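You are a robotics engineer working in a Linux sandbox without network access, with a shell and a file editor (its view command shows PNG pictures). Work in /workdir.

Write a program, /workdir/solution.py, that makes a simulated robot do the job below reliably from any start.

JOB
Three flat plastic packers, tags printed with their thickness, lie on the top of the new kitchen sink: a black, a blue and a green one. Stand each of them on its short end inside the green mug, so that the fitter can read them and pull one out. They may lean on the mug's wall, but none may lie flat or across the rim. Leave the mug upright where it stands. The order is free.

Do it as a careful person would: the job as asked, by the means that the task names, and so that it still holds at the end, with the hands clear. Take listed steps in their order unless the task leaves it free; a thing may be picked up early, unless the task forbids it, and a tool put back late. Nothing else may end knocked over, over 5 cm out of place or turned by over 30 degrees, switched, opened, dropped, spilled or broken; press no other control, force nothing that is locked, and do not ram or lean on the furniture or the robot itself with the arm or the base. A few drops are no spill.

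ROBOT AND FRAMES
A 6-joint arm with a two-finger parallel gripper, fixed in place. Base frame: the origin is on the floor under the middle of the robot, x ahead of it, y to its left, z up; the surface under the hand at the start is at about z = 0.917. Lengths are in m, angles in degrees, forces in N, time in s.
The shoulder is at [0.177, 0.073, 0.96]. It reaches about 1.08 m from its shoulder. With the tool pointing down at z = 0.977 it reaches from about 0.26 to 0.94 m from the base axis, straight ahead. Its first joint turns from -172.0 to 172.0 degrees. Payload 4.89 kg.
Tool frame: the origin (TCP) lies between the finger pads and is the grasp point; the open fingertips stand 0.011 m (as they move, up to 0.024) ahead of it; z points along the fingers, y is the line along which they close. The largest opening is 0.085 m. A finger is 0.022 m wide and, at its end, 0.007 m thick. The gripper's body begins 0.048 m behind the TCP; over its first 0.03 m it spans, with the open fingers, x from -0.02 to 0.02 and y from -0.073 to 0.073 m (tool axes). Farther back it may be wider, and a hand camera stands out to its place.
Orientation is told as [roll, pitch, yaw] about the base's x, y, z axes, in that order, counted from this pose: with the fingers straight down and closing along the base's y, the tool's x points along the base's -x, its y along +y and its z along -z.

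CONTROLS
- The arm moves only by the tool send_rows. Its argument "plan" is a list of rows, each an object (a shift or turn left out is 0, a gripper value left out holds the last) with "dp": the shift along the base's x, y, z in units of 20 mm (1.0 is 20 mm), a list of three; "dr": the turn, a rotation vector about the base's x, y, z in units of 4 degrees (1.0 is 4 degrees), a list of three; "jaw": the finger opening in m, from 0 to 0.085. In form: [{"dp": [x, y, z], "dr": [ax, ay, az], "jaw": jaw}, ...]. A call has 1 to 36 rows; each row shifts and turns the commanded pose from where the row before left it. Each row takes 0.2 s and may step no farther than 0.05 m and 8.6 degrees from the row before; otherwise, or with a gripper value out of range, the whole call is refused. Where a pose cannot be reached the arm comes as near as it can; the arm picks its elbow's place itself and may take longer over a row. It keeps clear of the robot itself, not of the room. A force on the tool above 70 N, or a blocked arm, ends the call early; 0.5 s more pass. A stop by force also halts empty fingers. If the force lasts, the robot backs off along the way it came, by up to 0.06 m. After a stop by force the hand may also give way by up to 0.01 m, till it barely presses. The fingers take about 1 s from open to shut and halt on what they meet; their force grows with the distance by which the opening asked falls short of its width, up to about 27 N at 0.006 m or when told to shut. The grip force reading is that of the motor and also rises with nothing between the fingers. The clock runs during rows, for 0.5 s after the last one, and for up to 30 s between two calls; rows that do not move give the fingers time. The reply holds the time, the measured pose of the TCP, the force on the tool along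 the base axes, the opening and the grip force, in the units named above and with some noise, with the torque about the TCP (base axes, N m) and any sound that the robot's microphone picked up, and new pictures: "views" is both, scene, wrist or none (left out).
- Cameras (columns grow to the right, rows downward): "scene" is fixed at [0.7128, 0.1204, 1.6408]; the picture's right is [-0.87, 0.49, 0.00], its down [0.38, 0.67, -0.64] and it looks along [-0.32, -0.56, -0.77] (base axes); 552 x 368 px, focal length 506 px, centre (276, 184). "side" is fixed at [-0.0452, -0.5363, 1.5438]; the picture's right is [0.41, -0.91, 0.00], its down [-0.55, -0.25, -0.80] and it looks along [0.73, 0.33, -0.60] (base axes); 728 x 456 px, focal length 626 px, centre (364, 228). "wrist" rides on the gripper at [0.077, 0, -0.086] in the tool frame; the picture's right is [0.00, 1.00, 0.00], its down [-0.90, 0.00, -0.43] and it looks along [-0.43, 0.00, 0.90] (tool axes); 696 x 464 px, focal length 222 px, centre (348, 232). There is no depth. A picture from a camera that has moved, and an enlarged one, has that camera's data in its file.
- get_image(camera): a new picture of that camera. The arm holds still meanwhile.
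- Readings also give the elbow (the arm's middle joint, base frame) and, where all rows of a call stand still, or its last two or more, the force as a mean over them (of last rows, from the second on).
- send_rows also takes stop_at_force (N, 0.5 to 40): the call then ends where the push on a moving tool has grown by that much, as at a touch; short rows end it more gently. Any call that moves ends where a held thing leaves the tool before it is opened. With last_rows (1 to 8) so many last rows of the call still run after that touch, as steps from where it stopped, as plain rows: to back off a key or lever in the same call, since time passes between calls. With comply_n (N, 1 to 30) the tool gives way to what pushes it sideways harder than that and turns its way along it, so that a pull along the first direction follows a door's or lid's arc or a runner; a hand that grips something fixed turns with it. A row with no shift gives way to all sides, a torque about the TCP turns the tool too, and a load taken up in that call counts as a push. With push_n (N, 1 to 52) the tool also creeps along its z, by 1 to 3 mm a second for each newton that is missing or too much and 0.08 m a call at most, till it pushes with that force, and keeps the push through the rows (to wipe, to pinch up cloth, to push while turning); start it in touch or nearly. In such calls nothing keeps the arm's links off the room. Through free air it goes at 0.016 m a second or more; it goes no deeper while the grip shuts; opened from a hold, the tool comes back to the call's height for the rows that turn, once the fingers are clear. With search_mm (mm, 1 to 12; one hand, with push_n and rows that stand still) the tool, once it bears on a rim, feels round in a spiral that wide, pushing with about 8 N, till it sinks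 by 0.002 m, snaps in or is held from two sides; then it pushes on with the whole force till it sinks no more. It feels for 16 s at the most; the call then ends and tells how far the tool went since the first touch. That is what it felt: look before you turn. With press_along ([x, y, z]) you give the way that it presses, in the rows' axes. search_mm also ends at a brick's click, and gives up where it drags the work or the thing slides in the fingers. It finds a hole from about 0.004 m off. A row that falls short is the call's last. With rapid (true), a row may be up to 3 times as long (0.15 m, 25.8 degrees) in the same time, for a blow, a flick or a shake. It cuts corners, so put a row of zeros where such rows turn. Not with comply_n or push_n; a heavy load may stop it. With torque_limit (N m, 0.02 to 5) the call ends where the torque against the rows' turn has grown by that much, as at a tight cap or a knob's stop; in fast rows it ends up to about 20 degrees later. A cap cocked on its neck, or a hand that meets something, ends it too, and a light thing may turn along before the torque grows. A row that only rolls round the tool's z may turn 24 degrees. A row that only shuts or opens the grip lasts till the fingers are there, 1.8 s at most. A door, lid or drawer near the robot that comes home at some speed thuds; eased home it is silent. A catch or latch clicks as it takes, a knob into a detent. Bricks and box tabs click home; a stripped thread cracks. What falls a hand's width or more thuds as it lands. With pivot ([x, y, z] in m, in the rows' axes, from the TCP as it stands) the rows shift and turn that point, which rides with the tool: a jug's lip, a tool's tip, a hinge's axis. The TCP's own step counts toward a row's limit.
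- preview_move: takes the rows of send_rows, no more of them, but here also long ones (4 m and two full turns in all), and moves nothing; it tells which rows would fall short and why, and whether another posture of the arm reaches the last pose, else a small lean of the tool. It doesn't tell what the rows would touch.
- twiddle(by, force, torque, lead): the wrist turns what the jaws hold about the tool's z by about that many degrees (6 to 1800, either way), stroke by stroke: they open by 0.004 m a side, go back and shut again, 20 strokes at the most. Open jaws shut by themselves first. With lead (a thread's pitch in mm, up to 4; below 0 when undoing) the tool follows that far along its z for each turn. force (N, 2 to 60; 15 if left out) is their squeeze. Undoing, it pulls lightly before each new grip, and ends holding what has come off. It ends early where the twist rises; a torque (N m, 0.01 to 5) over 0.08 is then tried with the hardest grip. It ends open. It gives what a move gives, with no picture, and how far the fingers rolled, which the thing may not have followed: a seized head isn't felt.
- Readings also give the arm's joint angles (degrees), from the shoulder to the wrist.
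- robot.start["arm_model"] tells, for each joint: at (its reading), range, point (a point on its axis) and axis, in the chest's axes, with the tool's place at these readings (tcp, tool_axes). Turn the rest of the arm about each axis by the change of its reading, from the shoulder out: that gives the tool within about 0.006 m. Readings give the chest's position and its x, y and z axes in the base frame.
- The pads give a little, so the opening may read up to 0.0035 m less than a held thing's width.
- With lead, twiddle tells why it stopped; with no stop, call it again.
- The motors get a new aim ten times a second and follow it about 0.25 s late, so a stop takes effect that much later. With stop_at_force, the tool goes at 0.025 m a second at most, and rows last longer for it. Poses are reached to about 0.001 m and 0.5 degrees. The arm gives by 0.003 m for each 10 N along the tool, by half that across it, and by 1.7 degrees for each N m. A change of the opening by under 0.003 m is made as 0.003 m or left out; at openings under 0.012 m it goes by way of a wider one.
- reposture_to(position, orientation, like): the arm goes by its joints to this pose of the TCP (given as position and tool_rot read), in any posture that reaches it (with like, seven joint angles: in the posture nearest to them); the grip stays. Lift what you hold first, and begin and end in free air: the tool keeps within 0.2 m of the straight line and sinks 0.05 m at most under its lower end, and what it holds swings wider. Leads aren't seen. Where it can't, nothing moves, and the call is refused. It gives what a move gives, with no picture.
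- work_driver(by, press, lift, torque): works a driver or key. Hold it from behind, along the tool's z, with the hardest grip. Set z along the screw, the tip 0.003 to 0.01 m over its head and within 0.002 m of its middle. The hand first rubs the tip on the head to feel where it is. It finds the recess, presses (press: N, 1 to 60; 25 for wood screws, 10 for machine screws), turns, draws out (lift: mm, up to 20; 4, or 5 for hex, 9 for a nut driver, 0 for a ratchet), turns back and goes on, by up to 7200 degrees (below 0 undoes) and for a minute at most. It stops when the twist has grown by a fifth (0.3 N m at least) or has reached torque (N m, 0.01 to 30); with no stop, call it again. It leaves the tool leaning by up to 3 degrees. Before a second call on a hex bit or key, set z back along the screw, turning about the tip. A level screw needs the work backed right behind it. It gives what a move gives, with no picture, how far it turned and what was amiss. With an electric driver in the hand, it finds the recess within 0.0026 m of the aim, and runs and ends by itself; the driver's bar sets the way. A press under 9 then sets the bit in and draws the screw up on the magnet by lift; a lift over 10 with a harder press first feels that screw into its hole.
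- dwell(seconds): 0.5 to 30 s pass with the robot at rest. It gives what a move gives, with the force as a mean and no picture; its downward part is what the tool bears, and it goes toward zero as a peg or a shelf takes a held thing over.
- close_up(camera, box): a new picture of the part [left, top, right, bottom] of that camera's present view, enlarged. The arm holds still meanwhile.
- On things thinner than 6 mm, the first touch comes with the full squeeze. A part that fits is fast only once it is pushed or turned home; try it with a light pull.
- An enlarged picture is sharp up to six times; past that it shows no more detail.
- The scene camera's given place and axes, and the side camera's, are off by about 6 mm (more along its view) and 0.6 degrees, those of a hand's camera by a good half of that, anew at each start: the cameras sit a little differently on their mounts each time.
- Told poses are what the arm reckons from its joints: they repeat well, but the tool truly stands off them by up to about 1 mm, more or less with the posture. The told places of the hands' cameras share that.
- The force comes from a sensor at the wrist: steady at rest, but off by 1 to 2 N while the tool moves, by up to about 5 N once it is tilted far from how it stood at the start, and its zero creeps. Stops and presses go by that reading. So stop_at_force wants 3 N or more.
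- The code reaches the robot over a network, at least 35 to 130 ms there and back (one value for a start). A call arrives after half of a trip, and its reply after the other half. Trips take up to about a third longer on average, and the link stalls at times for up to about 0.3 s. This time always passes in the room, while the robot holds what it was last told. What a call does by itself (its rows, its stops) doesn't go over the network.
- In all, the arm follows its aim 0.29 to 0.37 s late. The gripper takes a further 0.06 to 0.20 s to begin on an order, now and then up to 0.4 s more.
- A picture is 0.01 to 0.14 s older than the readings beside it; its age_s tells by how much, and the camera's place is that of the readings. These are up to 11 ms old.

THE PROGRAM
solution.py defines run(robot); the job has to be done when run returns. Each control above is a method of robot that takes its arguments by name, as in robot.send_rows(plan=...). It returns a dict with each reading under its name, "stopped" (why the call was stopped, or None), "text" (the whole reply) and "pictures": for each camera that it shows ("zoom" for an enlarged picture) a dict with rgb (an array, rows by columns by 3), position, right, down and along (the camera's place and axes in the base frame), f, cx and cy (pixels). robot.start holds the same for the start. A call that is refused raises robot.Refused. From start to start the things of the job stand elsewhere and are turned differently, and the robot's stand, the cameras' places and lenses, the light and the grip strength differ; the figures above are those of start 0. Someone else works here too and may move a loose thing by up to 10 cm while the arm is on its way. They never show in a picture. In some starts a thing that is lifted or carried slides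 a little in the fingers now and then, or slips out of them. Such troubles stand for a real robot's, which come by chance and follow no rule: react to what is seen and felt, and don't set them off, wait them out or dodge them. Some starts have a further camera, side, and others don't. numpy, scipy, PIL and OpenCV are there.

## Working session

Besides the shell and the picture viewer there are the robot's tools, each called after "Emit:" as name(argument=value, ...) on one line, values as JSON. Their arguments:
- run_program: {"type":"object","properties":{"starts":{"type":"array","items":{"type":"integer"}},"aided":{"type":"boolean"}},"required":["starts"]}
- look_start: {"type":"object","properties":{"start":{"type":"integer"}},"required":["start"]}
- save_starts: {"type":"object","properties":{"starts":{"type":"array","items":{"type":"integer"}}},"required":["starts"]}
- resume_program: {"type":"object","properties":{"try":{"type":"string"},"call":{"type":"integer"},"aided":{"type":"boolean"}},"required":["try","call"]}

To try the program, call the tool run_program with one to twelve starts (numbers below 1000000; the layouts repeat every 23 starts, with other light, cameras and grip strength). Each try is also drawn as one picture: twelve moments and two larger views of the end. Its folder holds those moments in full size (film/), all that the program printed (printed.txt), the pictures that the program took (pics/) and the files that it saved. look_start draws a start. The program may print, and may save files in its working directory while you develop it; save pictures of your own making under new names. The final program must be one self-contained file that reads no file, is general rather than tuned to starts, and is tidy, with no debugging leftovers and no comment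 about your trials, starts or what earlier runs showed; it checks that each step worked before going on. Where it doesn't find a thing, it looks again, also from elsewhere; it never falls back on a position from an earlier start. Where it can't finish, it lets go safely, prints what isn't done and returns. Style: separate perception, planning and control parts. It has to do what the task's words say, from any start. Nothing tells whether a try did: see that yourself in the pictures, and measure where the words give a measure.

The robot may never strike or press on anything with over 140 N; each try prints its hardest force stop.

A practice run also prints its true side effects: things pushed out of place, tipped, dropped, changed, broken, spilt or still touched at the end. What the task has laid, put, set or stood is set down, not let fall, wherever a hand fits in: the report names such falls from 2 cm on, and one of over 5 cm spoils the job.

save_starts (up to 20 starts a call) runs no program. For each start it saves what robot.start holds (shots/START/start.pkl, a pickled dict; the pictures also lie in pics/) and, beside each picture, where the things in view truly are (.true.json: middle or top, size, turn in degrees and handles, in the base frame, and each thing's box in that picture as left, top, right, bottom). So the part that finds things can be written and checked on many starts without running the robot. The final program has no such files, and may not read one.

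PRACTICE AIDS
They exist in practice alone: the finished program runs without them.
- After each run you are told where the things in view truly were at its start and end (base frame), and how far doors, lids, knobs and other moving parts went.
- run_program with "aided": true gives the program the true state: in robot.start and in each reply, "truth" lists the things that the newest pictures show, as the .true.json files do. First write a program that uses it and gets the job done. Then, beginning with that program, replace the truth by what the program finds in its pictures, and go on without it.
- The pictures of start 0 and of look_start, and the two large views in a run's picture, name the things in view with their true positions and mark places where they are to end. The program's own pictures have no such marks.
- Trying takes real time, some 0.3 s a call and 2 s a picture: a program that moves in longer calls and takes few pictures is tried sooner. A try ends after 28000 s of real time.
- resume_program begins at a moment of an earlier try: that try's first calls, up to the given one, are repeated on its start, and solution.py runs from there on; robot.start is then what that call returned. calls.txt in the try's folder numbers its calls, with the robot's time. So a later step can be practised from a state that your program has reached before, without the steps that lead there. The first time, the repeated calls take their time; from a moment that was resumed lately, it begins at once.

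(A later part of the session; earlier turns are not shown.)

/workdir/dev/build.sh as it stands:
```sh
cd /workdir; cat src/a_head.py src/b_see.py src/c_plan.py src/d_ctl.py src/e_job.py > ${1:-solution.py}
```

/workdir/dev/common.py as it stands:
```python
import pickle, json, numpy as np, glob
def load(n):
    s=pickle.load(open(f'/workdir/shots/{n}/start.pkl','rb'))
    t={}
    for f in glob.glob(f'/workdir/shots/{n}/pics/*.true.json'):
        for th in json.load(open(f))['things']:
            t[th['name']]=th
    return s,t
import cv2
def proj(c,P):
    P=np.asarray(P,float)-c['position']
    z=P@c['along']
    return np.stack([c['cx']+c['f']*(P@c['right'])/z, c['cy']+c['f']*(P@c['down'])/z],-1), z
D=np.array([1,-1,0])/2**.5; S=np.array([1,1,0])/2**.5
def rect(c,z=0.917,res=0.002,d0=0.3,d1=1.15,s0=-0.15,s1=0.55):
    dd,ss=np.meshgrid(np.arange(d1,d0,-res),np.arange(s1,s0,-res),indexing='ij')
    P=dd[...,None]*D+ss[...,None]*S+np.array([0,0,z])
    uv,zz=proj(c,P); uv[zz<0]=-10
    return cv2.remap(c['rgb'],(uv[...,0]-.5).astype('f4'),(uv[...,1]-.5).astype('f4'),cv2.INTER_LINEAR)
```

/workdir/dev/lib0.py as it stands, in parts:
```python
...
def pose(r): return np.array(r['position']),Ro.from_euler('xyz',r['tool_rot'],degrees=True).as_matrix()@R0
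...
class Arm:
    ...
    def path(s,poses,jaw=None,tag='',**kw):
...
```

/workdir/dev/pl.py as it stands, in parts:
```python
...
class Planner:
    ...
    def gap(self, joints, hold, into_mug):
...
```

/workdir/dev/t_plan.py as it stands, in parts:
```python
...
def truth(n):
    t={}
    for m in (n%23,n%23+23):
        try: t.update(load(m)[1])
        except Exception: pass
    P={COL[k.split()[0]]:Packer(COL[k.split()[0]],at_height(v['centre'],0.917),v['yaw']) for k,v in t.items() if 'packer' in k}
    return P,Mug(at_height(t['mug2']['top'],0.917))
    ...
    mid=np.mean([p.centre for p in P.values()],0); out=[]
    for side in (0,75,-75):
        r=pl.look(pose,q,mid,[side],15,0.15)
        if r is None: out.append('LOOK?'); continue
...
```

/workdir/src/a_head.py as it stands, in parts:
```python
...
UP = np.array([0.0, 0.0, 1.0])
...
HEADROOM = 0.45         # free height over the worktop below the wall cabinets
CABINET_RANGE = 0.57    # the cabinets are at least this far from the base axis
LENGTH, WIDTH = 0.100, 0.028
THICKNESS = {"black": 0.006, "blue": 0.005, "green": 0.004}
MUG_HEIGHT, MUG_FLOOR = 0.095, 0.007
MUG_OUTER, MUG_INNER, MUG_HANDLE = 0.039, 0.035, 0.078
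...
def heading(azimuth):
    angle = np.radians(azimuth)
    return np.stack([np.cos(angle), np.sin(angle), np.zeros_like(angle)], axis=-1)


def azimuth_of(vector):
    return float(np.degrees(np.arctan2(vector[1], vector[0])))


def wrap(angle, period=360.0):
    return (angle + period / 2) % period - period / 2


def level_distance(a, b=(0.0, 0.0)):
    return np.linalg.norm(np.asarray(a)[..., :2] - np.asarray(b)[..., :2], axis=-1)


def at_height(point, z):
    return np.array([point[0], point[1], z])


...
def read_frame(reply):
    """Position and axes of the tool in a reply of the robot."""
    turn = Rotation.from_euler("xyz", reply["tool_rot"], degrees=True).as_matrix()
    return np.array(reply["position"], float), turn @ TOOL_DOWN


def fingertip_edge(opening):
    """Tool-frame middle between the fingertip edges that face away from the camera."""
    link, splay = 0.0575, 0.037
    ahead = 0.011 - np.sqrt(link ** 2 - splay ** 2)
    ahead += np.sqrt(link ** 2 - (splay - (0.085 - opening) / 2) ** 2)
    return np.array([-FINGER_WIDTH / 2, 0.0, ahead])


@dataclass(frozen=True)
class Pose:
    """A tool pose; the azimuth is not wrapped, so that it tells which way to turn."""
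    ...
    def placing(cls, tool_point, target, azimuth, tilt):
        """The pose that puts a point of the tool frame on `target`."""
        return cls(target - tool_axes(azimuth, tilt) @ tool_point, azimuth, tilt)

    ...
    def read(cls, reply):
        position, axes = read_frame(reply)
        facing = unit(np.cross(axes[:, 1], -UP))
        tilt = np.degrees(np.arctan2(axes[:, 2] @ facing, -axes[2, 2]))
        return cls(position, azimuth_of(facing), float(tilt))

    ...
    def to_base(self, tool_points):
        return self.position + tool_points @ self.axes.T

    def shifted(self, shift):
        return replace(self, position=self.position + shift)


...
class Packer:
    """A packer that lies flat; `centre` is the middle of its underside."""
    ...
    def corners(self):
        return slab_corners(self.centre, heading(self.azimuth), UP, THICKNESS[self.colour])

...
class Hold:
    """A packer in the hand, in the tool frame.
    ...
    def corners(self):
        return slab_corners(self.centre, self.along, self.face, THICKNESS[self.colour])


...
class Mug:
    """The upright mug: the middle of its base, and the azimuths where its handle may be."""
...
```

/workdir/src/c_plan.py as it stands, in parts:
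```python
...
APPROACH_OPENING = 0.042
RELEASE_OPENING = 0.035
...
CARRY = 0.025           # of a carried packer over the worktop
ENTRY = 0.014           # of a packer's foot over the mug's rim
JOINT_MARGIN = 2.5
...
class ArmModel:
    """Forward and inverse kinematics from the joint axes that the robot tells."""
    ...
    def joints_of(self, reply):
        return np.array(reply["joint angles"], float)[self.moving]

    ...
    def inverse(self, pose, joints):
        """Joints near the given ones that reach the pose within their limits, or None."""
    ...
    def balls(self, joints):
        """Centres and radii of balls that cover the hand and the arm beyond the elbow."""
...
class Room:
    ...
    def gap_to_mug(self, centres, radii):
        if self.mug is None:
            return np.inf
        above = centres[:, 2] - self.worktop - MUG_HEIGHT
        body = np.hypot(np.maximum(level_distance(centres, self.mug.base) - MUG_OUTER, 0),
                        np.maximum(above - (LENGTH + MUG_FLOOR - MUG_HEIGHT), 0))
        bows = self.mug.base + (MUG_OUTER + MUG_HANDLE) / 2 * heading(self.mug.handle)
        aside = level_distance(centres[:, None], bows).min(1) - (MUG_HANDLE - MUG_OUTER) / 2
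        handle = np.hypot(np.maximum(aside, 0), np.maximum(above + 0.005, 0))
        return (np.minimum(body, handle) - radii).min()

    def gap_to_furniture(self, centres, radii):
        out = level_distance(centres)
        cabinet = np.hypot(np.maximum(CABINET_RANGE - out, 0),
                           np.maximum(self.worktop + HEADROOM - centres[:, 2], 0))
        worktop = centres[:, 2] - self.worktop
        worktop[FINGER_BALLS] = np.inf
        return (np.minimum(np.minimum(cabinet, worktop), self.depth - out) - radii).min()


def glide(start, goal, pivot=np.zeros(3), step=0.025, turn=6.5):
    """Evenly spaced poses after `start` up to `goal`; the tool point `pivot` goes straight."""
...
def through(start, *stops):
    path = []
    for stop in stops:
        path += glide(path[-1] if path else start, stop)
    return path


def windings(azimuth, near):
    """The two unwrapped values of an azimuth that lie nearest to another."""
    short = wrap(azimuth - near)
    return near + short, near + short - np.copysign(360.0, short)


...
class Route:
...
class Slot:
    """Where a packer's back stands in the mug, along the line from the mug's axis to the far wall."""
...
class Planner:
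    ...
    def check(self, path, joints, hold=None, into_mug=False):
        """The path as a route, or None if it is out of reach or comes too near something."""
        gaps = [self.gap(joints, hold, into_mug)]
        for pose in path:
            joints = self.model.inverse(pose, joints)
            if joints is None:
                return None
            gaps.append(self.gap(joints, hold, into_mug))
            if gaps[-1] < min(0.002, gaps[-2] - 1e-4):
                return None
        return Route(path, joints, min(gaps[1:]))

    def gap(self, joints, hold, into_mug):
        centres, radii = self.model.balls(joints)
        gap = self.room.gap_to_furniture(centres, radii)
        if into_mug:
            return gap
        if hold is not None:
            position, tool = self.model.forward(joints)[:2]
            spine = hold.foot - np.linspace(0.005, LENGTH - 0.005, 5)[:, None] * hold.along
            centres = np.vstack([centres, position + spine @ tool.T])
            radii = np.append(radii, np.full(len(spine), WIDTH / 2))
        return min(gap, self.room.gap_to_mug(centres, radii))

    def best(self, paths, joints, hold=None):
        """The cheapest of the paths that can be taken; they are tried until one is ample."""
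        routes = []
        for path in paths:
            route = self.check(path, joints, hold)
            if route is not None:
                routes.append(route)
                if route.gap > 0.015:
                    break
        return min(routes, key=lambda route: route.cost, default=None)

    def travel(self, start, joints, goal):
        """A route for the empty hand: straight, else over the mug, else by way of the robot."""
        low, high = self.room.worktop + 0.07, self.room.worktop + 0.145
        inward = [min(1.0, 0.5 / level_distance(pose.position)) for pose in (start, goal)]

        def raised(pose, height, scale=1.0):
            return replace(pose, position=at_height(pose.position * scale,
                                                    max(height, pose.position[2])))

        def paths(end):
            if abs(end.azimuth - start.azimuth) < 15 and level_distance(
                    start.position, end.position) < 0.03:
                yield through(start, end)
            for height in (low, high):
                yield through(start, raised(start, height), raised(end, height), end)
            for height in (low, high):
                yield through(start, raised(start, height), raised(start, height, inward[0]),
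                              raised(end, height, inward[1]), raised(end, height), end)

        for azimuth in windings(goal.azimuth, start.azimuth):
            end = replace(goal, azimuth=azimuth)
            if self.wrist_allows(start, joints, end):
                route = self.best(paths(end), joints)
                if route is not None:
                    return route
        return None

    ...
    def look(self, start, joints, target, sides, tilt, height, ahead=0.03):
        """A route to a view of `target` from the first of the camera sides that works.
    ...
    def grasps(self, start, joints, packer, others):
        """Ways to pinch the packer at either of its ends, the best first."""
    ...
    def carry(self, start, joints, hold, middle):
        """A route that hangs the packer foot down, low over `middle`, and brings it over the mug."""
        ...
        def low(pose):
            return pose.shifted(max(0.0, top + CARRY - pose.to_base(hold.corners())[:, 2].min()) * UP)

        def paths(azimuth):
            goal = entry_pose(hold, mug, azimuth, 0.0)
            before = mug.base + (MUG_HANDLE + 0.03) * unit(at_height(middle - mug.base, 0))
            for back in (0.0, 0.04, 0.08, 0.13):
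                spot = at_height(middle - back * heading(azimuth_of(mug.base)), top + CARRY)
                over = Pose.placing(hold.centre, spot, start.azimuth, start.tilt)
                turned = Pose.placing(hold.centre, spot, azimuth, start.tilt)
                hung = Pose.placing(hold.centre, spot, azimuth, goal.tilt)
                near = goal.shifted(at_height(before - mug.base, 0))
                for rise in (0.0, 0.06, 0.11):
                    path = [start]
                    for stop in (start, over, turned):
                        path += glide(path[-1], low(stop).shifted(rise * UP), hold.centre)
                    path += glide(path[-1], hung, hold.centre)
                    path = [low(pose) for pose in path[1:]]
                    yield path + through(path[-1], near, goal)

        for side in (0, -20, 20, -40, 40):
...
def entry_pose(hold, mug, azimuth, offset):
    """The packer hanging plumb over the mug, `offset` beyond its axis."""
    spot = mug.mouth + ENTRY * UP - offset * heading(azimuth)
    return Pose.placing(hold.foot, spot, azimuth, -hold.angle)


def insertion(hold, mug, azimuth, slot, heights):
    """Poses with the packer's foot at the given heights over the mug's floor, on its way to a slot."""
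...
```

```bash
cd /workdir; python3 - <<'E'
import re
s=open('src/c_plan.py').read()
s=s.replace('''        cabinet = np.hypot(np.maximum(CABINET_RANGE - out, 0),
                           np.maximum(self.worktop + HEADROOM - centres[:, 2], 0))
''','''        cabinet = corner_distance(CABINET_RANGE - out, self.worktop + HEADROOM - centres[:, 2])
''')
s=s.replace('''        body = np.hypot(np.maximum(level_distance(centres, self.mug.base) - MUG_OUTER, 0),
                        np.maximum(above - (LENGTH + MUG_FLOOR - MUG_HEIGHT), 0))
''','''        body = corner_distance(level_distance(centres, self.mug.base) - MUG_OUTER,
                               above - (LENGTH + MUG_FLOOR - MUG_HEIGHT))
''')
s=s.replace('''        handle = np.hypot(np.maximum(aside, 0), np.maximum(above + 0.005, 0))
''','''        handle = corner_distance(aside, above + 0.005)
''')
s=s.replace('''@dataclass
class Room:''','''def corner_distance(a, b):
    """Signed distance from the region where both a and b are negative."""
    return np.hypot(np.maximum(a, 0), np.maximum(b, 0)) + np.minimum(np.maximum(a, b), 0)


@dataclass
class Room:''')
old=s[s.index('        low, high = self.room.worktop + 0.07'):s.index('        for azimuth in windings(goal.azimuth')]
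new='''        low, high = self.room.worktop + 0.07, self.room.worktop + 0.145

        def moved(pose, height, reach=np.inf):
            scale = min(1.0, reach / level_distance(pose.position))
            return replace(pose, position=at_height(pose.position * scale, height))

        def paths(end):
            z0, z1 = start.position[2], end.position[2]
            if min(z0, z1) >= low or (abs(end.azimuth - start.azimuth) < 15 and
                                      level_distance(start.position, end.position) < 0.03):
                yield through(start, end)
            for height in (low, high):
                yield through(start, moved(start, max(z0, height)), moved(end, max(z1, height)), end)
            for reach in (0.55, 0.45):
                for height in (low, high):
                    h0, h1 = max(z0, height), max(z1, height)
                    yield through(start, moved(start, h0), moved(start, h0, reach),
                                  moved(end, h1, reach), moved(end, h1), end)

'''
s=s.replace(old,new)
s=s.replace('''    for stop in stops:
        path += glide(path[-1] if path else start, stop)
    return path''','''    for stop in stops:
        leg = glide(path[-1] if path else start, stop)
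        if not path or len(leg) > 1 or np.linalg.norm(stop.position - path[-1].position) > 1e-4:
            path += leg
    return path''')
open('src/c_plan.py','w').write(s)
E
cat src/a_head.py src/c_plan.py > dev/pl.py
cat > dev/t2.py <<'E'
from t_plan import *
s,_=load(0); P,mug=truth(0)
model=ArmModel(s); room=Room(0.917,level_distance(mug.base)+0.06,mug)
h=Hold('blue',np.zeros(3),55); h.foot=fingertip_edge(0.028)+h.along*0.09
g=entry_pose(h,mug,azimuth_of(mug.base)+180,0); print(g, g.to_base(h.corners()).round(3))
q=model.joints_of(s)
for p in glide(Pose.read(s),g):
    q=model.inverse(p,q); c,r=model.balls(q); print(q.round(0),round(room.gap_to_furniture(c,r),3),round(room.gap_to_mug(c,r),3), (c[:,2]+r).max().round(3))
E
cd dev; python3 t2.py | tail -32
```

```text
Pose(position=array([ 0.66951112, -0.44763261,  1.12067146]), azimuth=146.23346167589935, tilt=-55) [[ 0.683 -0.474  1.026]
 [ 0.683 -0.474  1.126]
 [ 0.699 -0.45   1.126]
 [ 0.699 -0.45   1.026]
 [ 0.679 -0.471  1.026]
 [ 0.679 -0.471  1.126]
 [ 0.695 -0.448  1.126]
 [ 0.695 -0.448  1.026]]
[-58.   1.  88.  92.  86. -55.] -0.06 0.204 1.46
[-59.   2.  89.  97.  82. -52.] -0.064 0.185 1.454
[-59.   3.  90. 103.  79. -49.] -0.067 0.166 1.446
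[-59.   3.  92. 110.  76. -45.] -0.069 0.15 1.443
[-58.   4.  94. 117.  73. -40.] -0.058 0.134 1.44
[-58.   6.  96. 125.  72. -35.] -0.045 0.121 1.435
[-57.   7.  98. 134.  71. -30.] -0.03 0.111 1.43
[-56.   9.  99. 144.  71. -25.] -0.014 0.099 1.424
[-54.  12. 100. 153.  71. -20.] 0.004 0.088 1.417
[-53.  15. 100. 163.  73. -15.] 0.022 0.081 1.408
[-51.  19.  99. 172.  76. -10.] 0.043 0.078 1.397
```

```bash
cd /workdir; cat > dev/t2.py <<'E'
from t_plan import *
s,_=load(0); P,mug=truth(0)
model=ArmModel(s); room=Room(0.917,level_distance(mug.base)+0.06,mug)
pl=Planner(model,room)
g=pl.grasps(Pose.read(s),model.joints_of(s),P['blue'],[])[0]
h=Hold('blue',np.zeros(3),55); h.foot=fingertip_edge(0.028)+h.along*0.09
def best(paths,q,hold):
    for p in next(paths):
        q=model.inverse(p,q); c,r=model.balls(q); print(p.position.round(3),round(p.azimuth),round(p.tilt),q.round(0),round(room.gap_to_furniture(c,r),3),round(pl.gap(q,hold,False),3), (c[:,2]+r).max().round(3))
    sys.exit()
pl.best=best
pl.carry(g.route.path[-1],g.route.joints,h,np.mean([p.centre for p in P.values()],0))
E
cd dev; python3 t2.py | tail -32
```

```text
[ 0.497 -0.39   0.977] 140 35 [-52.  35.  66.  67.  97. -10.] 0.049 0.018 1.36
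[ 0.52  -0.387  0.974] 140 35 [-50.  38.  62.  65.  96.  -9.] 0.04 -0.001 1.351
[ 0.543 -0.383  0.971] 140 35 [-49.  40.  59.  64.  95.  -7.] 0.023 -0.009 1.34
[ 0.567 -0.38   0.968] 140 35 [-47.  43.  54.  62.  94.  -6.] 0.006 -0.019 1.329
[ 0.569 -0.376  0.968] 146 35 [-46.  43.  54.  63.  97. -10.] 0.005 -0.021 1.329
[ 0.567 -0.374  0.978] 146 29 [-46.  37.  61.  71.  96. -11.] 0.031 -0.001 1.353
[ 0.564 -0.372  0.988] 146 22 [-47.  32.  68.  79.  95. -12.] 0.039 0.023 1.373
[ 0.56  -0.37   0.998] 146 16 [-47.  27.  75.  87.  94. -13.] 0.032 0.032 1.39
[ 0.556 -0.367  1.006] 146 9 [-48.  23.  81.  95.  92. -14.] 0.037 0.037 1.402
[ 0.552 -0.365  1.014] 146 3 [-49.  18.  87. 103.  91. -15.] 0.041 0.041 1.412
[ 0.548 -0.362  1.021] 146 -4 [-50.  14.  93. 111.  89. -16.] 0.039 0.039 1.418
[ 0.543 -0.359  1.027] 146 -10 [-51.  10.  99. 119.  87. -17.] 0.036 0.036 1.422
[ 0.539 -0.356  1.032] 146 -16 [-52.   7. 105. 127.  85. -17.] 0.038 0.038 1.423
[ 0.534 -0.352  1.036] 146 -23 [-53.   4. 111. 136.  83. -18.] 0.046 0.046 1.422
[ 0.529 -0.349  1.039] 146 -29 [-54.   2. 116. 145.  80. -18.] 0.064 0.064 1.42
[ 0.524 -0.346  1.04 ] 146 -36 [-55.  -0. 121. 155.  78. -18.] 0.09 0.09 1.416
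[ 0.52  -0.343  1.04 ] 146 -42 [-57.  -1. 127. 166.  75. -18.] 0.11 0.095 1.412
[ 0.515 -0.34   1.039] 146 -49 [-58.  -0. 131. 177.  72. -17.] 0.094 0.094 1.407
[ 0.511 -0.337  1.037] 146 -55 [-60.   2. 136. 189.  69. -16.] 0.077 0.077 1.402
[ 0.525 -0.347  1.053] 146 -55 [-59.   2. 132. 186.  70. -15.] 0.094 0.085 1.405
[ 0.539 -0.357  1.07 ] 146 -55 [-58.   2. 128. 183.  71. -14.] 0.111 0.068 1.407
[ 0.553 -0.366  1.087] 146 -55 [-57.   3. 124. 180.  71. -14.] 0.111 0.051 1.41
[ 0.567 -0.376  1.104] 146 -55 [-56.   4. 121. 177.  72. -13.] 0.087 0.034 1.412
[ 0.581 -0.386  1.121] 146 -55 [-55.   5. 117. 174.  73. -13.] 0.064 0.025 1.415
[ 0.599 -0.398  1.121] 146 -55 [-54.   8. 113. 174.  74. -12.] 0.053 0.012 1.413
[ 0.616 -0.411  1.121] 146 -55 [-53.  11. 110. 174.  74. -12.] 0.046 0.01 1.41
[ 0.634 -0.423  1.121] 146 -55 [-52.  13. 107. 173.  75. -11.] 0.043 -0.006 1.406
[ 0.652 -0.435  1.121] 146 -55 [-52.  16. 103. 173.  75. -11.] 0.043 -0.007 1.402
[ 0.67  -0.448  1.121] 146 -55 [-51.  19.  99. 172.  76. -10.] 0.043 -0.007 1.397
```

```bash
cd /workdir; python3 - <<'E'
s=open('src/c_plan.py').read()
s=s.replace('''            spine = hold.foot - np.linspace(0.005, LENGTH - 0.005, 5)[:, None] * hold.along
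            centres = np.vstack([centres, position + spine @ tool.T])
            radii = np.append(radii, np.full(len(spine), WIDTH / 2))
''','''            corners = hold.corners()
            outline = np.linspace(corners[[0, 3]], corners[[1, 2]], 5).reshape(-1, 3)
            centres = np.vstack([centres, position + outline @ tool.T])
            radii = np.append(radii, np.zeros(len(outline)))
''')
s=s.replace("ENTRY = 0.014 ","ENTRY = 0.020 ")
s=s.replace('''                over = Pose.placing(hold.centre, spot, start.azimuth, start.tilt)
                turned = Pose.placing(hold.centre, spot, azimuth, start.tilt)
                hung = Pose.placing(hold.centre, spot, azimuth, goal.tilt)
                near = goal.shifted(at_height(before - mug.base, 0))
                for rise in (0.0, 0.06, 0.11):
                    path = [start]
                    for stop in (start, over, turned):
                        path += glide(path[-1], low(stop).shifted(rise * UP), hold.centre)
                    path += glide(path[-1], hung, hold.centre)
                    path = [low(pose) for pose in path[1:]]
                    yield path + through(path[-1], near, goal)
''','''                over = Pose.placing(hold.centre, spot, start.azimuth, min(start.tilt, 0.0))
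                turned = Pose.placing(hold.centre, spot, azimuth, over.tilt)
                hung = Pose.placing(hold.centre, spot, azimuth, goal.tilt)
                near = goal.shifted(at_height(before - mug.base, 0))
                for rise in (0.0, 0.04, 0.09):
                    path = [start]
                    for stop in (start, over, turned):
                        path += glide(path[-1], low(stop).shifted(rise * UP), hold.centre)
                    path += glide(path[-1], low(hung), hold.centre)
                    path = [low(pose) for pose in path[1:]]
                    yield path + through(path[-1], near, goal)
''')
s=s.replace("if route.gap > 0.015:","if route.gap > 0.012:")
s=s.replace("        return Route(path, joints, min(gaps[1:]))","        return Route(path, joints, min(gaps[1 + int(np.argmax(np.diff(gaps + [-1.0]) <= 0)):] or gaps[-1:]))")
s=s.replace("return Route(path, joints, min(gaps[1 + int(np.argmax(np.diff(gaps + [-1.0]) <= 0)):] or gaps[-1:]))","""leaving = int(np.argmax(np.diff(gaps + [-1.0]) < 0))
        return Route(path, joints, min(gaps[leaving:])) if gaps[-1] > 0.002 else None""")
s=s.replace("            if gaps[-1] < min(0.002, gaps[-2] - 1e-4):","            if gaps[-1] < min(0.002, gaps[-2] - 0.001):")
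s=s.replace("                if route.gap > 0.012:","                if route.gap > (0.012 if hold is None else 0.006):")
open('src/c_plan.py','w').write(s)
t=open('dev/t_plan.py').read()
t=t.replace('''    for side in (0,75,-75):
        r=pl.look(pose,q,mid,[side],15,0.15)''','''    for side,ti,he,ah in ((0,-12,0.19,-0.10),(75,10,0.13,0.03),(-75,10,0.13,0.03)):
        r=pl.look(pose,q,mid,[side],ti,he,ah)''')
open('dev/t_plan.py','w').write(t)
E
cat src/a_head.py src/c_plan.py > dev/pl.py; python3 dev/t_plan.py
```

```text
0 2.0s L6/21(0.10) L26/15(0.03) L33/6(0.03) black:0.6 n12 gap54 q6=102 sk0 t35 C47/8 I25 | blue:1.6,1.8 n53 gap37 q6=159 sk0 t35 C55/8 I25 | green:3.0,3.2 n32 gap13 q6=-4 sk5 t35 C27/8 I25 |
1 2.4s L9/15(0.10) L27/15(0.03) L35/6(0.03) NOGRASP blue:0.8 n19 gap54 q6=154 sk0 t35 C55/8 I25 | green:2.4 n52 gap54 q6=169 sk5 t35 C55/8 I25 |
2 0.7s L12/92(0.10) L20/17(0.03) L27/13(0.03) black:0.8 n19 gap54 q6=151 sk0 t35 C56/8 I25 | blue:1.3,1.5 n32 gap20 q6=-68 sk0 t35 C40/8 I25 | green:1.0,1.2 n27 gap27 q6=-35 sk0 t35 C35/8 I25 |
3 2.0s L8/74(0.10) L22/17(0.03) L29/12(0.03) black:1.4,4.9 n12 gap16 q6=3 sk0 t35 C30/8 I25 | blue:1.7,3.3 n39 gap15 q6=-150 sk0 t35 C50/8 I25 | green:2.6,3.2 n28 gap23 q6=0 sk0 t35 C29/8 I25 |
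4 1.5s L7/109(0.10) L19/17(0.03) L24/11(0.03) black:0.5,1.1 n7 gap54 q6=43 sk0 t35 C42/8 I25 | blue:1.4,1.9 n34 gap18 q6=71 sk0 t35 C46/8 I25 | green:2.4 n50 gap54 q6=170 sk5 t35 C55/8 I25 |
5 3.2s L16/3(0.18) L31/7(0.03) L40/6(0.04) black:0.8 n21 gap35 q6=171 sk0 t35 NOCARRY blue:2.4 n54 gap6 q6=-159 sk0 t35 C51/7 I25 | green:2.5 n56 gap37 q6=169 sk5 t35 C53/8 I25 |
6 1.0s L14/36(0.10) L25/16(0.03) L33/9(0.03) black:0.6 n12 gap54 q6=99 sk0 t35 C48/8 I25 | blue:1.4,1.7 n36 gap22 q6=-40 sk0 t35 C37/8 I25 | green:1.2,1.4 n30 gap21 q6=-29 sk0 t35 C33/8 I25 |
7 1.0s L7/10(0.14) L28/14(0.03) L37/6(0.03) black:2.4 n53 gap6 q6=-145 sk0 t35 C51/8 I85 | blue:1.3,1.7 n36 gap22 q6=-71 sk0 t35 C40/8 I85 | green:1.2,1.5 n28 gap21 q6=-18 sk0 t35 C29/8 I85 |
8 1.4s L14/13(0.10) L27/15(0.03) L35/7(0.03) black:3.0 n38 gap3 q6=-170 sk-5 t35 C54/8 I25 | blue:1.5,1.7 n38 gap20 q6=30 sk0 t35 C38/8 I25 | green:1.3,1.3 n39 gap24 q6=72 sk0 t35 C47/8 I25 |
9 1.2s L16/15(0.10) L27/15(0.03) L35/6(0.03) black:1.7 n47 gap20 q6=-160 sk0 t35 C50/8 I25 | blue:1.4,1.5 n36 gap20 q6=-82 sk0 t35 C41/8 I25 | green:1.7,2.0 n56 gap37 q6=166 sk0 t35 C58/8 I25 |
10 1.3s L7/17(0.14) L28/15(0.03) L37/6(0.03) black:3.7 n16 gap4 q6=148 sk-9 t35 C51/8 I25 | blue:1.4,1.6 n38 gap21 q6=-65 sk0 t35 C38/8 I25 | green:1.2,1.7 n30 gap21 q6=-17 sk0 t35 C28/8 I25 |
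11 1.4s L15/109(0.10) L19/17(0.03) L27/13(0.03) black:0.8 n21 gap54 q6=172 sk0 t35 C59/8 I25 | blue:1.7,2.2 n36 gap13 q6=121 sk0 t35 C49/8 I25 | green:0.9,1.4 n23 gap27 q6=-7 sk0 t35 C29/8 I25 |
12 0.9s L16/26(0.18) L29/8(0.03) L39/2(0.03) black:0.5,2.0 n7 gap54 q6=46 sk0 t35 C41/8 I25 | blue:1.8,2.7 n48 gap17 q6=90 sk0 t35 C45/8 I25 | green:1.5,1.6 n40 gap20 q6=-86 sk0 t35 C42/8 I25 |
13 1.3s L6/92(0.10) L20/17(0.03) L27/13(0.03) black:3.7 n37 gap2 q6=-110 sk5 t35 C44/8 I25 | blue:1.3,2.7 n41 gap26 q6=137 sk0 t35 C54/8 I25 | green:1.0,1.2 n26 gap23 q6=-34 sk0 t35 C33/8 I25 |
14 1.8s L16/33(0.10) L26/16(0.03) L33/9(0.03) black:0.5,1.3 n9 gap36 q6=71 sk0 t35 C44/8 I25 | blue:2.2,3.2 n34 gap14 q6=1 sk0 t35 C30/8 I25 | green:1.2,1.3 n30 gap21 q6=11 sk0 t35 C34/8 I25 |
15 0.7s L18/21(0.14) L28/15(0.03) L37/6(0.03) black:0.7,1.6 n15 gap54 q6=126 sk0 t35 C53/8 I25 | blue:1.7,1.9 n48 gap20 q6=63 sk0 t35 C45/8 I25 | green:1.4,1.8 n35 gap21 q6=-23 sk0 t35 C32/8 I25 |
16 1.7s L6/47(0.10) L24/16(0.03) L31/11(0.03) black:1.5 n40 gap21 q6=-117 sk0 t35 C46/8 I25 | blue:1.2,1.5 n34 gap23 q6=-54 sk0 t35 C39/8 I25 | green:2.5,2.6 n26 gap29 q6=-2 sk0 t25 C28/8 I25 |
17 1.0s L11/27(0.10) L26/16(0.03) L33/7(0.03) black:2.0 n38 gap6 q6=-169 sk0 t35 C53/8 I25 | blue:1.4,1.6 n35 gap20 q6=-68 sk0 t35 C40/8 I25 | green:1.2,1.6 n31 gap22 q6=-6 sk0 t35 C29/8 I25 |
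18 0.5s L12/65(0.10) L23/16(0.03) L31/12(0.03) black:0.5,1.3 n8 gap54 q6=61 sk0 t35 C45/8 I25 | blue:1.4,1.5 n34 gap20 q6=-63 sk0 t35 C40/8 I25 | green:1.2,1.3 n37 gap25 q6=78 sk0 t35 C48/8 I25 |
19 1.8s L8/8(0.14) L29/15(0.03) L37/6(0.03) black:0.8 n19 gap54 q6=172 sk0 t35 C55/8 I25 | blue:1.9 n47 gap16 q6=109 sk0 t35 C48/8 I25 | green:1.5,1.5 n38 gap20 q6=47 sk0 t35 C40/8 I25 |
20 0.8s L6/29(0.10) L26/16(0.03) L33/7(0.03) black:2.5 n39 gap7 q6=-69 sk0 t35 C40/8 I25 | blue:1.5,1.5 n37 gap20 q6=-88 sk0 t35 C42/8 I25 | green:1.2,1.4 n29 gap21 q6=-20 sk0 t35 C31/8 I25 |
21 2.4s L6/21(0.10) L26/15(0.03) L33/6(0.03) black:1.4 n40 gap23 q6=-87 sk0 t35 C42/8 I25 | blue:1.7 n57 gap37 q6=166 sk0 t35 NOCARRY green:1.2,1.3 n36 gap26 q6=-106 sk0 t35 C45/8 I25 |
22 1.0s L10/36(0.10) L25/16(0.03) L33/9(0.03) black:0.7 n17 gap54 q6=141 sk0 t35 C55/8 I25 | blue:1.2,1.7 n30 gap21 q6=-10 sk0 t35 C30/8 I25 | green:1.3,1.5 n31 gap21 q6=-32 sk0 t35 C34/8 I25 |
```

```bash
cd /workdir; cat > src/d_ctl.py <<'E'
# =============================================================================
# Control
# =============================================================================

ROW_SHIFT, ROW_TURN, MAX_ROWS = 0.020, 4.0, 36
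TOUCH_FORCE = 4.0
GIVE = 0.00022          # of the tilted tool along the vertical, per newton


class Hand:
    """Moves the tool and keeps the latest readings."""

    def __init__(self, robot, model):
        self.robot, self.model, self.reply = robot, model, robot.start

    @property
    def pose(self):
        return Pose.read(self.reply)

    @property
    def joints(self):
        return self.model.joints_of(self.reply)

    @property
    def opening(self):
        return self.reply["gripper_width"]

    @property
    def holding(self):
        return abs(self.opening - WIDTH) < 0.004 and self.reply["grasp_force"] > 8

    def follow(self, path, opening=None, guard=None):
        """Go through the poses. Tells whether the last one was reached without a stop."""
        options = {} if guard is None else {"stop_at_force": guard}
        for first in range(0, len(path), MAX_ROWS - 1):
            leg = path[first:first + MAX_ROWS - 1]
            self.reply = self.robot.send_rows(plan=self.rows(leg, opening), **options)
            if self.reply["stopped"] or not self.is_at(leg[-1]):
                return False
        return True

    def rows(self, path, opening):
        position, axes = read_frame(self.reply)
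        rows = []
        for pose in path + path[-1:]:
            turn = Rotation.from_matrix(pose.axes @ axes.T).as_rotvec(degrees=True)
            rows.append({"dp": ((pose.position - position) / ROW_SHIFT).tolist(),
                         "dr": (turn / ROW_TURN).tolist()})
            position, axes = pose.position, pose.axes
        if opening is not None:
            rows[0]["jaw"] = opening
        return rows

    def is_at(self, pose):
        position, axes = read_frame(self.reply)
        turn = Rotation.from_matrix(pose.axes @ axes.T).magnitude()
        return np.linalg.norm(pose.position - position) < 0.004 and turn < np.radians(2.5)

    def move(self, goal, step=0.015, **options):
        """A short straight move."""
        start = self.pose
        goal = replace(goal, azimuth=start.azimuth + wrap(goal.azimuth - start.azimuth))
        return self.follow(glide(start, goal, step=step, turn=250 * step), **options)

    def set_jaws(self, opening):
        self.reply = self.robot.send_rows(plan=[{"jaw": opening}])

    def rest(self):
        """Stand still for a moment; gives the mean force on the tool."""
        self.reply = self.robot.dwell(seconds=0.5)
        return np.array(self.reply["contact_force"])

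    def picture(self, camera):
        return self.robot.get_image(camera=camera)["pictures"][camera]


E
cat > dev/aided_job.py <<'E'
import pickle
COL={'six':'black','five':'blue','four':'green'}
class Spy:
    def __init__(s,robot): s.r=robot; s.start=robot.start; s.log=[]; s.last=robot.start; s.tag=''; s.truth={}; s.note(robot.start)
    def note(s,r):
        for t in r.get('truth') or []: s.truth[t['name']]=t
    def __getattr__(s,name):
        f=getattr(s.r,name)
        def g(**kw):
            r=f(**kw); s.note(r)
            if 'time_s' in r:
                s.last=r
                print('  ',name[:5],len(kw.get('plan',[])),r['time_s'],r['position'],r['tool_rot'],'F',r['contact_force'],'w',r['gripper_width'],r['grasp_force'],r['stopped'] or '', [l for l in r['text'].split('\n') if 'sound' in l or 'heard' in l] or '')
            if r.get('pictures'): s.log.append((s.tag,s.last,r))
            return r
        return g
def run(robot):
    robot=Spy(robot)
    try: job(robot)
    finally: pickle.dump(robot.log,open('log.pkl','wb'))
def job(robot):
    model=ArmModel(robot.start); hand=Hand(robot,model)
    def see(tag,cam='wrist'):
        robot.tag=tag; hand.picture(cam)
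        print(tag,[(k[:4],v.get('centre',v.get('top')),v.get('yaw'),v.get('tilt')) for k,v in sorted(robot.truth.items()) if 'packer' in k or 'mug'==k])
    def packers(): return {COL[k.split()[0]]:Packer(COL[k.split()[0]],at_height(v['centre'],0.917),v['yaw']) for k,v in robot.truth.items() if 'packer' in k}
    def getmug():
        if 'mug' in robot.truth:
            m=robot.truth['mug']; return Mug(at_height(m['centre']-0.019*heading(m['yaw']),0.917),np.array([m['yaw']]))
        return Mug(at_height(robot.truth['mug2']['top'],0.917))
    P=packers()
    mid=np.mean([p.centre for p in P.values()],0)
    room=Room(0.917,0.92,None); pl=Planner(model,room)
    for side,ti,he,ah in ((0,-12,0.19,-0.10),(75,10,0.13,0.03),(-75,10,0.13,0.03)):
        r=pl.look(hand.pose,hand.joints,mid,[side],ti,he,ah)
        hand.follow(r.path); see('survey'); room.mug=getmug()
    slots=[Slot(0.014,9),Slot(0.001,12),Slot(-0.011,15)]
    todo=['green','blue','black']
    for slot in slots:
        c=todo.pop(0)
        for attempt in range(3):
            P=packers(); room.mug=getmug(); p=P[c]
            g=pl.grasps(hand.pose,hand.joints,p,[P[o] for o in todo])[0]
            hand.follow(g.route.path,opening=APPROACH_OPENING); see('hover '+c)
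            if level_distance(packers()[c].centre,p.centre)<0.003: break
        hand.move(g.pose.shifted(0.004*UP)); f0=hand.rest(); see('near '+c)
        hand.move(g.pose.shifted(-0.004*UP),step=0.001,guard=TOUCH_FORCE); f=hand.rest()-f0
        e=hand.pose.to_base(fingertip_edge(APPROACH_OPENING)); print('touch',c,e,f,e[2]+f[2]*GIVE)
        goal=g.pose.shifted((e[2]+max(f[2],0)*GIVE-0.917+0.0014)*UP)
        hand.move(goal); hand.rest(); hand.set_jaws(0.020); hand.rest()
        pose=hand.pose
        hold=Hold(c,(at_height(p.centre+0.05*heading(p.azimuth if abs(wrap(p.azimuth-pose.azimuth))<90 else p.azimuth+180),0.917)-pose.position)@pose.axes*[1,0,1],90-pose.tilt)
        hand.move(pose.shifted(CARRY*UP),step=0.008); see('lift '+c)
        r=pl.carry(hand.pose,hand.joints,hold,mid)
        ok=hand.follow(r.path); see('entry '+c)
        if not ok or not hand.holding: print('LOST',hand.reply['text']); see('lost','scene'); hand.rest(); return
        print('hold centre',hand.pose.to_base(hold.centre+hold.face*THICKNESS[c]/2).round(4))
        az=hand.pose.azimuth; mug=room.mug=getmug()
        hand.follow(insertion(hold,mug,az,slot,[0.108]))
        hand.follow(insertion(hold,mug,az,slot,np.arange(0.104,0.05,-0.004)),guard=TOUCH_FORCE); see('half '+c)
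        hand.follow(insertion(hold,mug,az,slot,np.arange(0.048,0.004,-0.004)),guard=TOUCH_FORCE); f0=hand.rest()
        hand.follow(insertion(hold,mug,az,slot,np.arange(0.006,-0.005,-0.001)),guard=TOUCH_FORCE); f=hand.rest()-f0
        print('floor',hand.pose.to_base(hold.foot).round(4),f); see('down '+c)
        hand.move(hand.pose.shifted(max(f[2],0)*GIVE*UP)); hand.rest()
        hand.set_jaws(RELEASE_OPENING); hand.rest()
        pose=hand.pose
        hand.move(pose.shifted(-0.035*pose.axes[:,2]+0.01*UP),step=0.008)
        hand.move(entry_pose(hold,mug,az,0.0).shifted(0.02*heading(az)-0.01*UP),opening=0.085); see('after '+c)
    see('end','scene')
E
cat src/a_head.py src/c_plan.py src/d_ctl.py dev/aided_job.py > solution.py
```

```text
(no output)
```

Emit:
run_program(starts=[0], aided=true)

```text
start 0: the program ran to its end; ended at 163 s after 99 calls; force stops 0; side effects: none; picture: runs/004_start0/film.png
truly, at the start (base frame, m): six millimetre packer middle [0.569, -0.427, 0.92], turned -168.0 degrees; mug2 top [0.691, -0.462, 0.924], turned 27.0 degrees; five millimetre packer middle [0.463, -0.362, 0.919], turned -40.0 degrees; four millimetre packer middle [0.565, -0.265, 0.919], turned 140.0 degrees; mug middle [0.707, -0.453, 0.964], turned 27.0 degrees
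truly, at the end (base frame, m): six millimetre packer middle [0.694, -0.463, 0.972], turned -33.0 degrees; mug2 top [0.691, -0.462, 0.924], turned 27.0 degrees; five millimetre packer middle [0.701, -0.469, 0.972], turned -33.0 degrees; four millimetre packer middle [0.708, -0.473, 0.973], turned 147.0 degrees; mug middle [0.707, -0.453, 0.964], turned 27.0 degrees
0.8, -0.6] w 0.0279 26.7  
   send_ 13 141.8 [0.6686, -0.4468, 1.1255] [0.2, -54.9, -34.0] F [-0.6, -1.0, -1.3] w 0.0279 26.9  
entry black [('five', [0.701, -0.469, 0.972], -33.0, 73), ('four', [0.708, -0.473, 0.973], 147.0, 77), ('mug', [0.707, -0.453, 0.964], 27.0, 0), ('six ', [0.688, -0.46, 1.082], -157.0, 90)]
hold centre [ 0.688  -0.4598  1.0818]
   send_ 2 142.9 [0.678, -0.4546, 1.1259] [0.2, -54.9, -34.0] F [-0.4, -0.5, -1.7] w 0.0279 26.5  
   send_ 15 146.6 [0.6924, -0.462, 1.0737] [-0.6, -39.6, -33.3] F [0.0, -0.2, -0.8] w 0.0279 26.8  
half black [('five', [0.701, -0.469, 0.972], -33.0, 73), ('four', [0.708, -0.473, 0.973], 147.0, 77), ('mug', [0.707, -0.453, 0.964], 27.0, 0), ('six ', [0.701, -0.468, 1.026], -32.0, 75)]
   send_ 12 149.7 [0.6811, -0.4563, 1.0297] [0.1, -40.0, -34.3] F [-0.1, -0.4, -0.7] w 0.0279 26.4  
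   dwell 0 150.8 [0.6811, -0.4563, 1.0298] [0.1, -40.0, -34.3] F [-0.2, -0.7, -0.4] w 0.0279 26.4  
   send_ 12 153.6 [0.6807, -0.4548, 1.0214] [0.1, -40.0, -33.8] F [-0.2, -1.0, -0.2] w 0.0279 26.0 stopped in row 11: the force on the tool changed by as much as was asked; the commanded pose now lies on the row's line, as far along as the tool got 
   dwell 0 154.6 [0.6807, -0.4548, 1.0214] [0.1, -40.0, -33.8] F [-0.2, -1.0, -0.4] w 0.0279 26.7  
floor [ 0.6819 -0.4556  0.924 ] [ 0.  -0.3  0. ]
down black [('five', [0.701, -0.469, 0.972], -33.0, 73), ('four', [0.708, -0.473, 0.973], 147.0, 77), ('mug', [0.707, -0.453, 0.964], 27.0, 0), ('six ', [0.69, -0.461, 0.973], -34.0, 75)]
   send_ 2 155.7 [0.6807, -0.4548, 1.0214] [0.1, -40.0, -33.8] F [-0.2, -1.1, -0.6] w 0.0279 26.5  
   dwell 0 156.8 [0.6807, -0.4548, 1.0214] [0.1, -40.0, -33.8] F [-0.3, -1.0, -0.7] w 0.0279 25.8  
   send_ 1 158.0 [0.6807, -0.4548, 1.0214] [0.1, -39.5, -33.7] F [-0.2, -1.0, -0.8] w 0.0348 0.0  
   dwell 0 159.1 [0.6807, -0.4548, 1.0214] [0.1, -39.5, -33.7] F [-0.2, -0.7, -0.6] w 0.0348 0.0  
   send_ 7 161.1 [0.6613, -0.4423, 1.0587] [0.1, -39.5, -33.7] F [-0.5, -0.4, -1.2] w 0.0348 0.0  
   send_ 6 162.9 [0.6523, -0.4358, 1.1159] [0.1, -55.1, -33.9] F [-0.5, -1.0, -1.4] w 0.0851 0.0  
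after black [('five', [0.701, -0.469, 0.972], -33.0, 73), ('four', [0.708, -0.473, 0.973], 147.0, 76), ('mug', [0.707, -0.453, 0.964], 27.0, 0), ('six ', [0.694, -0.463, 0.972], -33.0, 69)]
end [('five', [0.701, -0.469, 0.972], -33.0, 73), ('four', [0.708, -0.473, 0.973], 147.0, 76), ('mug', [0.707, -0.453, 0.964], 27.0, 0), ('six ', [0.694, -0.463, 0.972], -33.0, 69)]
```

View /workdir/runs/004_start0/film.png

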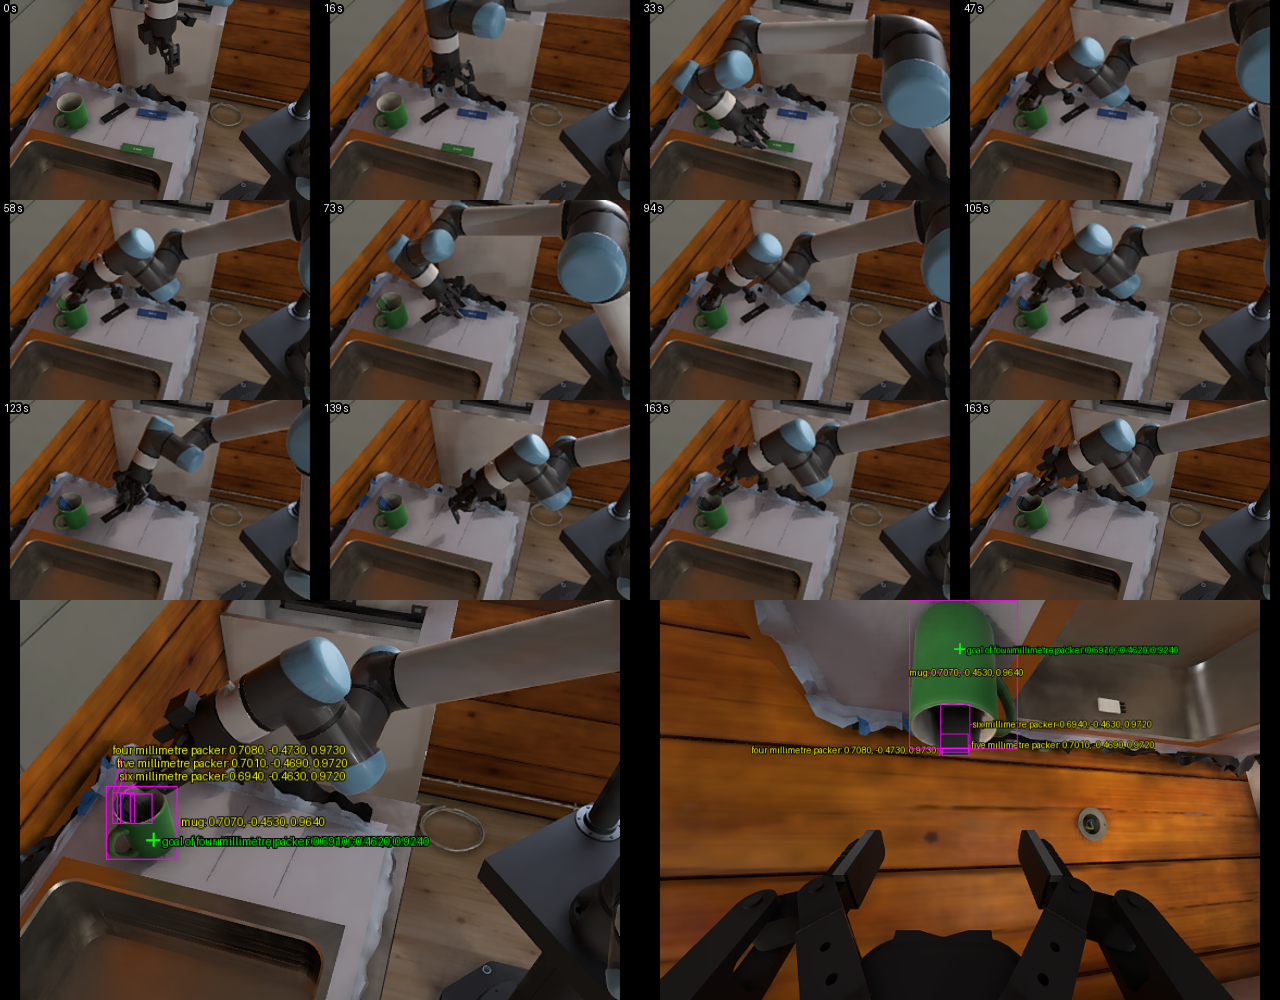

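```bash
cd /workdir; ls runs/004_start0; grep -n -B3 -A7 '^touch green' runs/004_start0/printed.txt | cut -c1-150;  grep -E '^(touch|floor|hold)' runs/004_start0/printed.txt; grep -B3 '^floor' runs/004_start0/printed.txt | cut -c1-130
```

```text
calls.txt
film
film.png
log.pkl
pics
printed.txt
solution.py
11-near green [('five', [0.463, -0.362, 0.919], -40.0, 0), ('four', [0.565, -0.265, 0.919], 140.0, 0), ('mug', [0.707, -0.453, 0.964], 27.0, 0), ('six
12-   send_ 10 24.9 [0.5989, -0.2936, 0.9418] [0.0, 35.4, -40.0] F [0.7, -0.8, 1.0] w 0.042 0.0 stopped in row 8: the force on the tool changed by as 
13-   dwell 0 25.9 [0.5989, -0.2935, 0.9418] [0.0, 35.4, -40.0] F [0.5, -0.6, 0.7] w 0.042 0.1  
14:touch green [ 0.59584751 -0.29093866  0.91720387] [-0.2 -0.1  0.2] 0.9172478744453467
15-   send_ 2 27.0 [0.5986, -0.2933, 0.9429] [-0.5, 34.8, -40.3] F [0.5, -0.5, 0.4] w 0.042 0.0  
16-   dwell 0 28.0 [0.5986, -0.2933, 0.9429] [-0.5, 34.8, -40.3] F [0.7, -0.5, 0.2] w 0.042 0.0  
17-   send_ 1 29.9 [0.5987, -0.2933, 0.9433] [-0.5, 34.8, -40.3] F [0.7, -0.7, 0.3] w 0.0279 26.8  
18-   dwell 0 30.9 [0.5987, -0.2933, 0.9433] [-0.5, 34.8, -40.3] F [0.6, -0.8, 0.5] w 0.0279 25.5  
19-   send_ 5 32.6 [0.5987, -0.2933, 0.9682] [0.1, 34.9, -39.9] F [0.7, -0.6, 0.0] w 0.0279 26.6  
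20-lift green [('five', [0.463, -0.362, 0.919], -40.0, 0), ('four', [0.565, -0.265, 0.944], 140.0, 1), ('mug', [0.707, -0.453, 0.964], 27.0, 0), ('six
21-   send_ 28 38.9 [0.6677, -0.4476, 1.1262] [0.1, -55.5, -33.8] F [-0.2, -0.9, -1.5] w 0.0279 26.7  
touch green [ 0.59584751 -0.29093866  0.91720387] [-0.2 -0.1  0.2] 0.9172478744453467
hold centre [ 0.6881 -0.4612  1.0823]
floor [ 0.7015 -0.4689  0.9245] [ 0.3  0.1 -0.1]
touch blue [ 0.49351022 -0.38747886  0.91707004] [-0.5 -0.4 -0.1] 0.9170480425209616
hold centre [ 0.6877 -0.4606  1.0816]
floor [ 0.6909 -0.4621  0.9248] [0.2 0.  0.5]
touch black [ 0.5300482  -0.43553785  0.9170635 ] [-0.4 -0.2 -0.1] 0.9170414957280176
hold centre [ 0.688  -0.4598  1.0818]
floor [ 0.6819 -0.4556  0.924 ] [ 0.  -0.3  0. ]
   dwell 0 47.8 [0.6934, -0.4634, 1.0292] [-0.2, -46.3, -33.6] F [-0.4, -0.6, -0.9] w 0.0279 26.5  
   send_ 12 50.6 [0.6924, -0.4628, 1.0215] [0.3, -46.0, -33.9] F [0.0, -0.2, -0.7] w 0.0279 26.3 stopped in row 11: the force on t
   dwell 0 51.6 [0.6924, -0.4628, 1.0215] [0.3, -46.0, -33.9] F [-0.1, -0.5, -1.0] w 0.0279 26.7  
floor [ 0.7015 -0.4689  0.9245] [ 0.3  0.1 -0.1]
--
   dwell 0 94.9 [0.6867, -0.4596, 1.0289] [-0.2, -42.8, -33.6] F [-0.3, -0.8, -0.6] w 0.0279 26.3  
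   send_ 12 97.6 [0.6858, -0.4587, 1.0217] [0.5, -42.7, -34.0] F [0.1, -0.8, 0.2] w 0.0279 26.3 stopped in row 11: the force on th
   dwell 0 98.7 [0.6858, -0.4587, 1.0217] [0.5, -42.7, -34.0] F [-0.1, -0.8, -0.1] w 0.0279 26.0  
floor [ 0.6909 -0.4621  0.9248] [0.2 0.  0.5]
--
   dwell 0 150.8 [0.6811, -0.4563, 1.0298] [0.1, -40.0, -34.3] F [-0.2, -0.7, -0.4] w 0.0279 26.4  
   send_ 12 153.6 [0.6807, -0.4548, 1.0214] [0.1, -40.0, -33.8] F [-0.2, -1.0, -0.2] w 0.0279 26.0 stopped in row 11: the force on
   dwell 0 154.6 [0.6807, -0.4548, 1.0214] [0.1, -40.0, -33.8] F [-0.2, -1.0, -0.4] w 0.0279 26.7  
floor [ 0.6819 -0.4556  0.924 ] [ 0.  -0.3  0. ]
```

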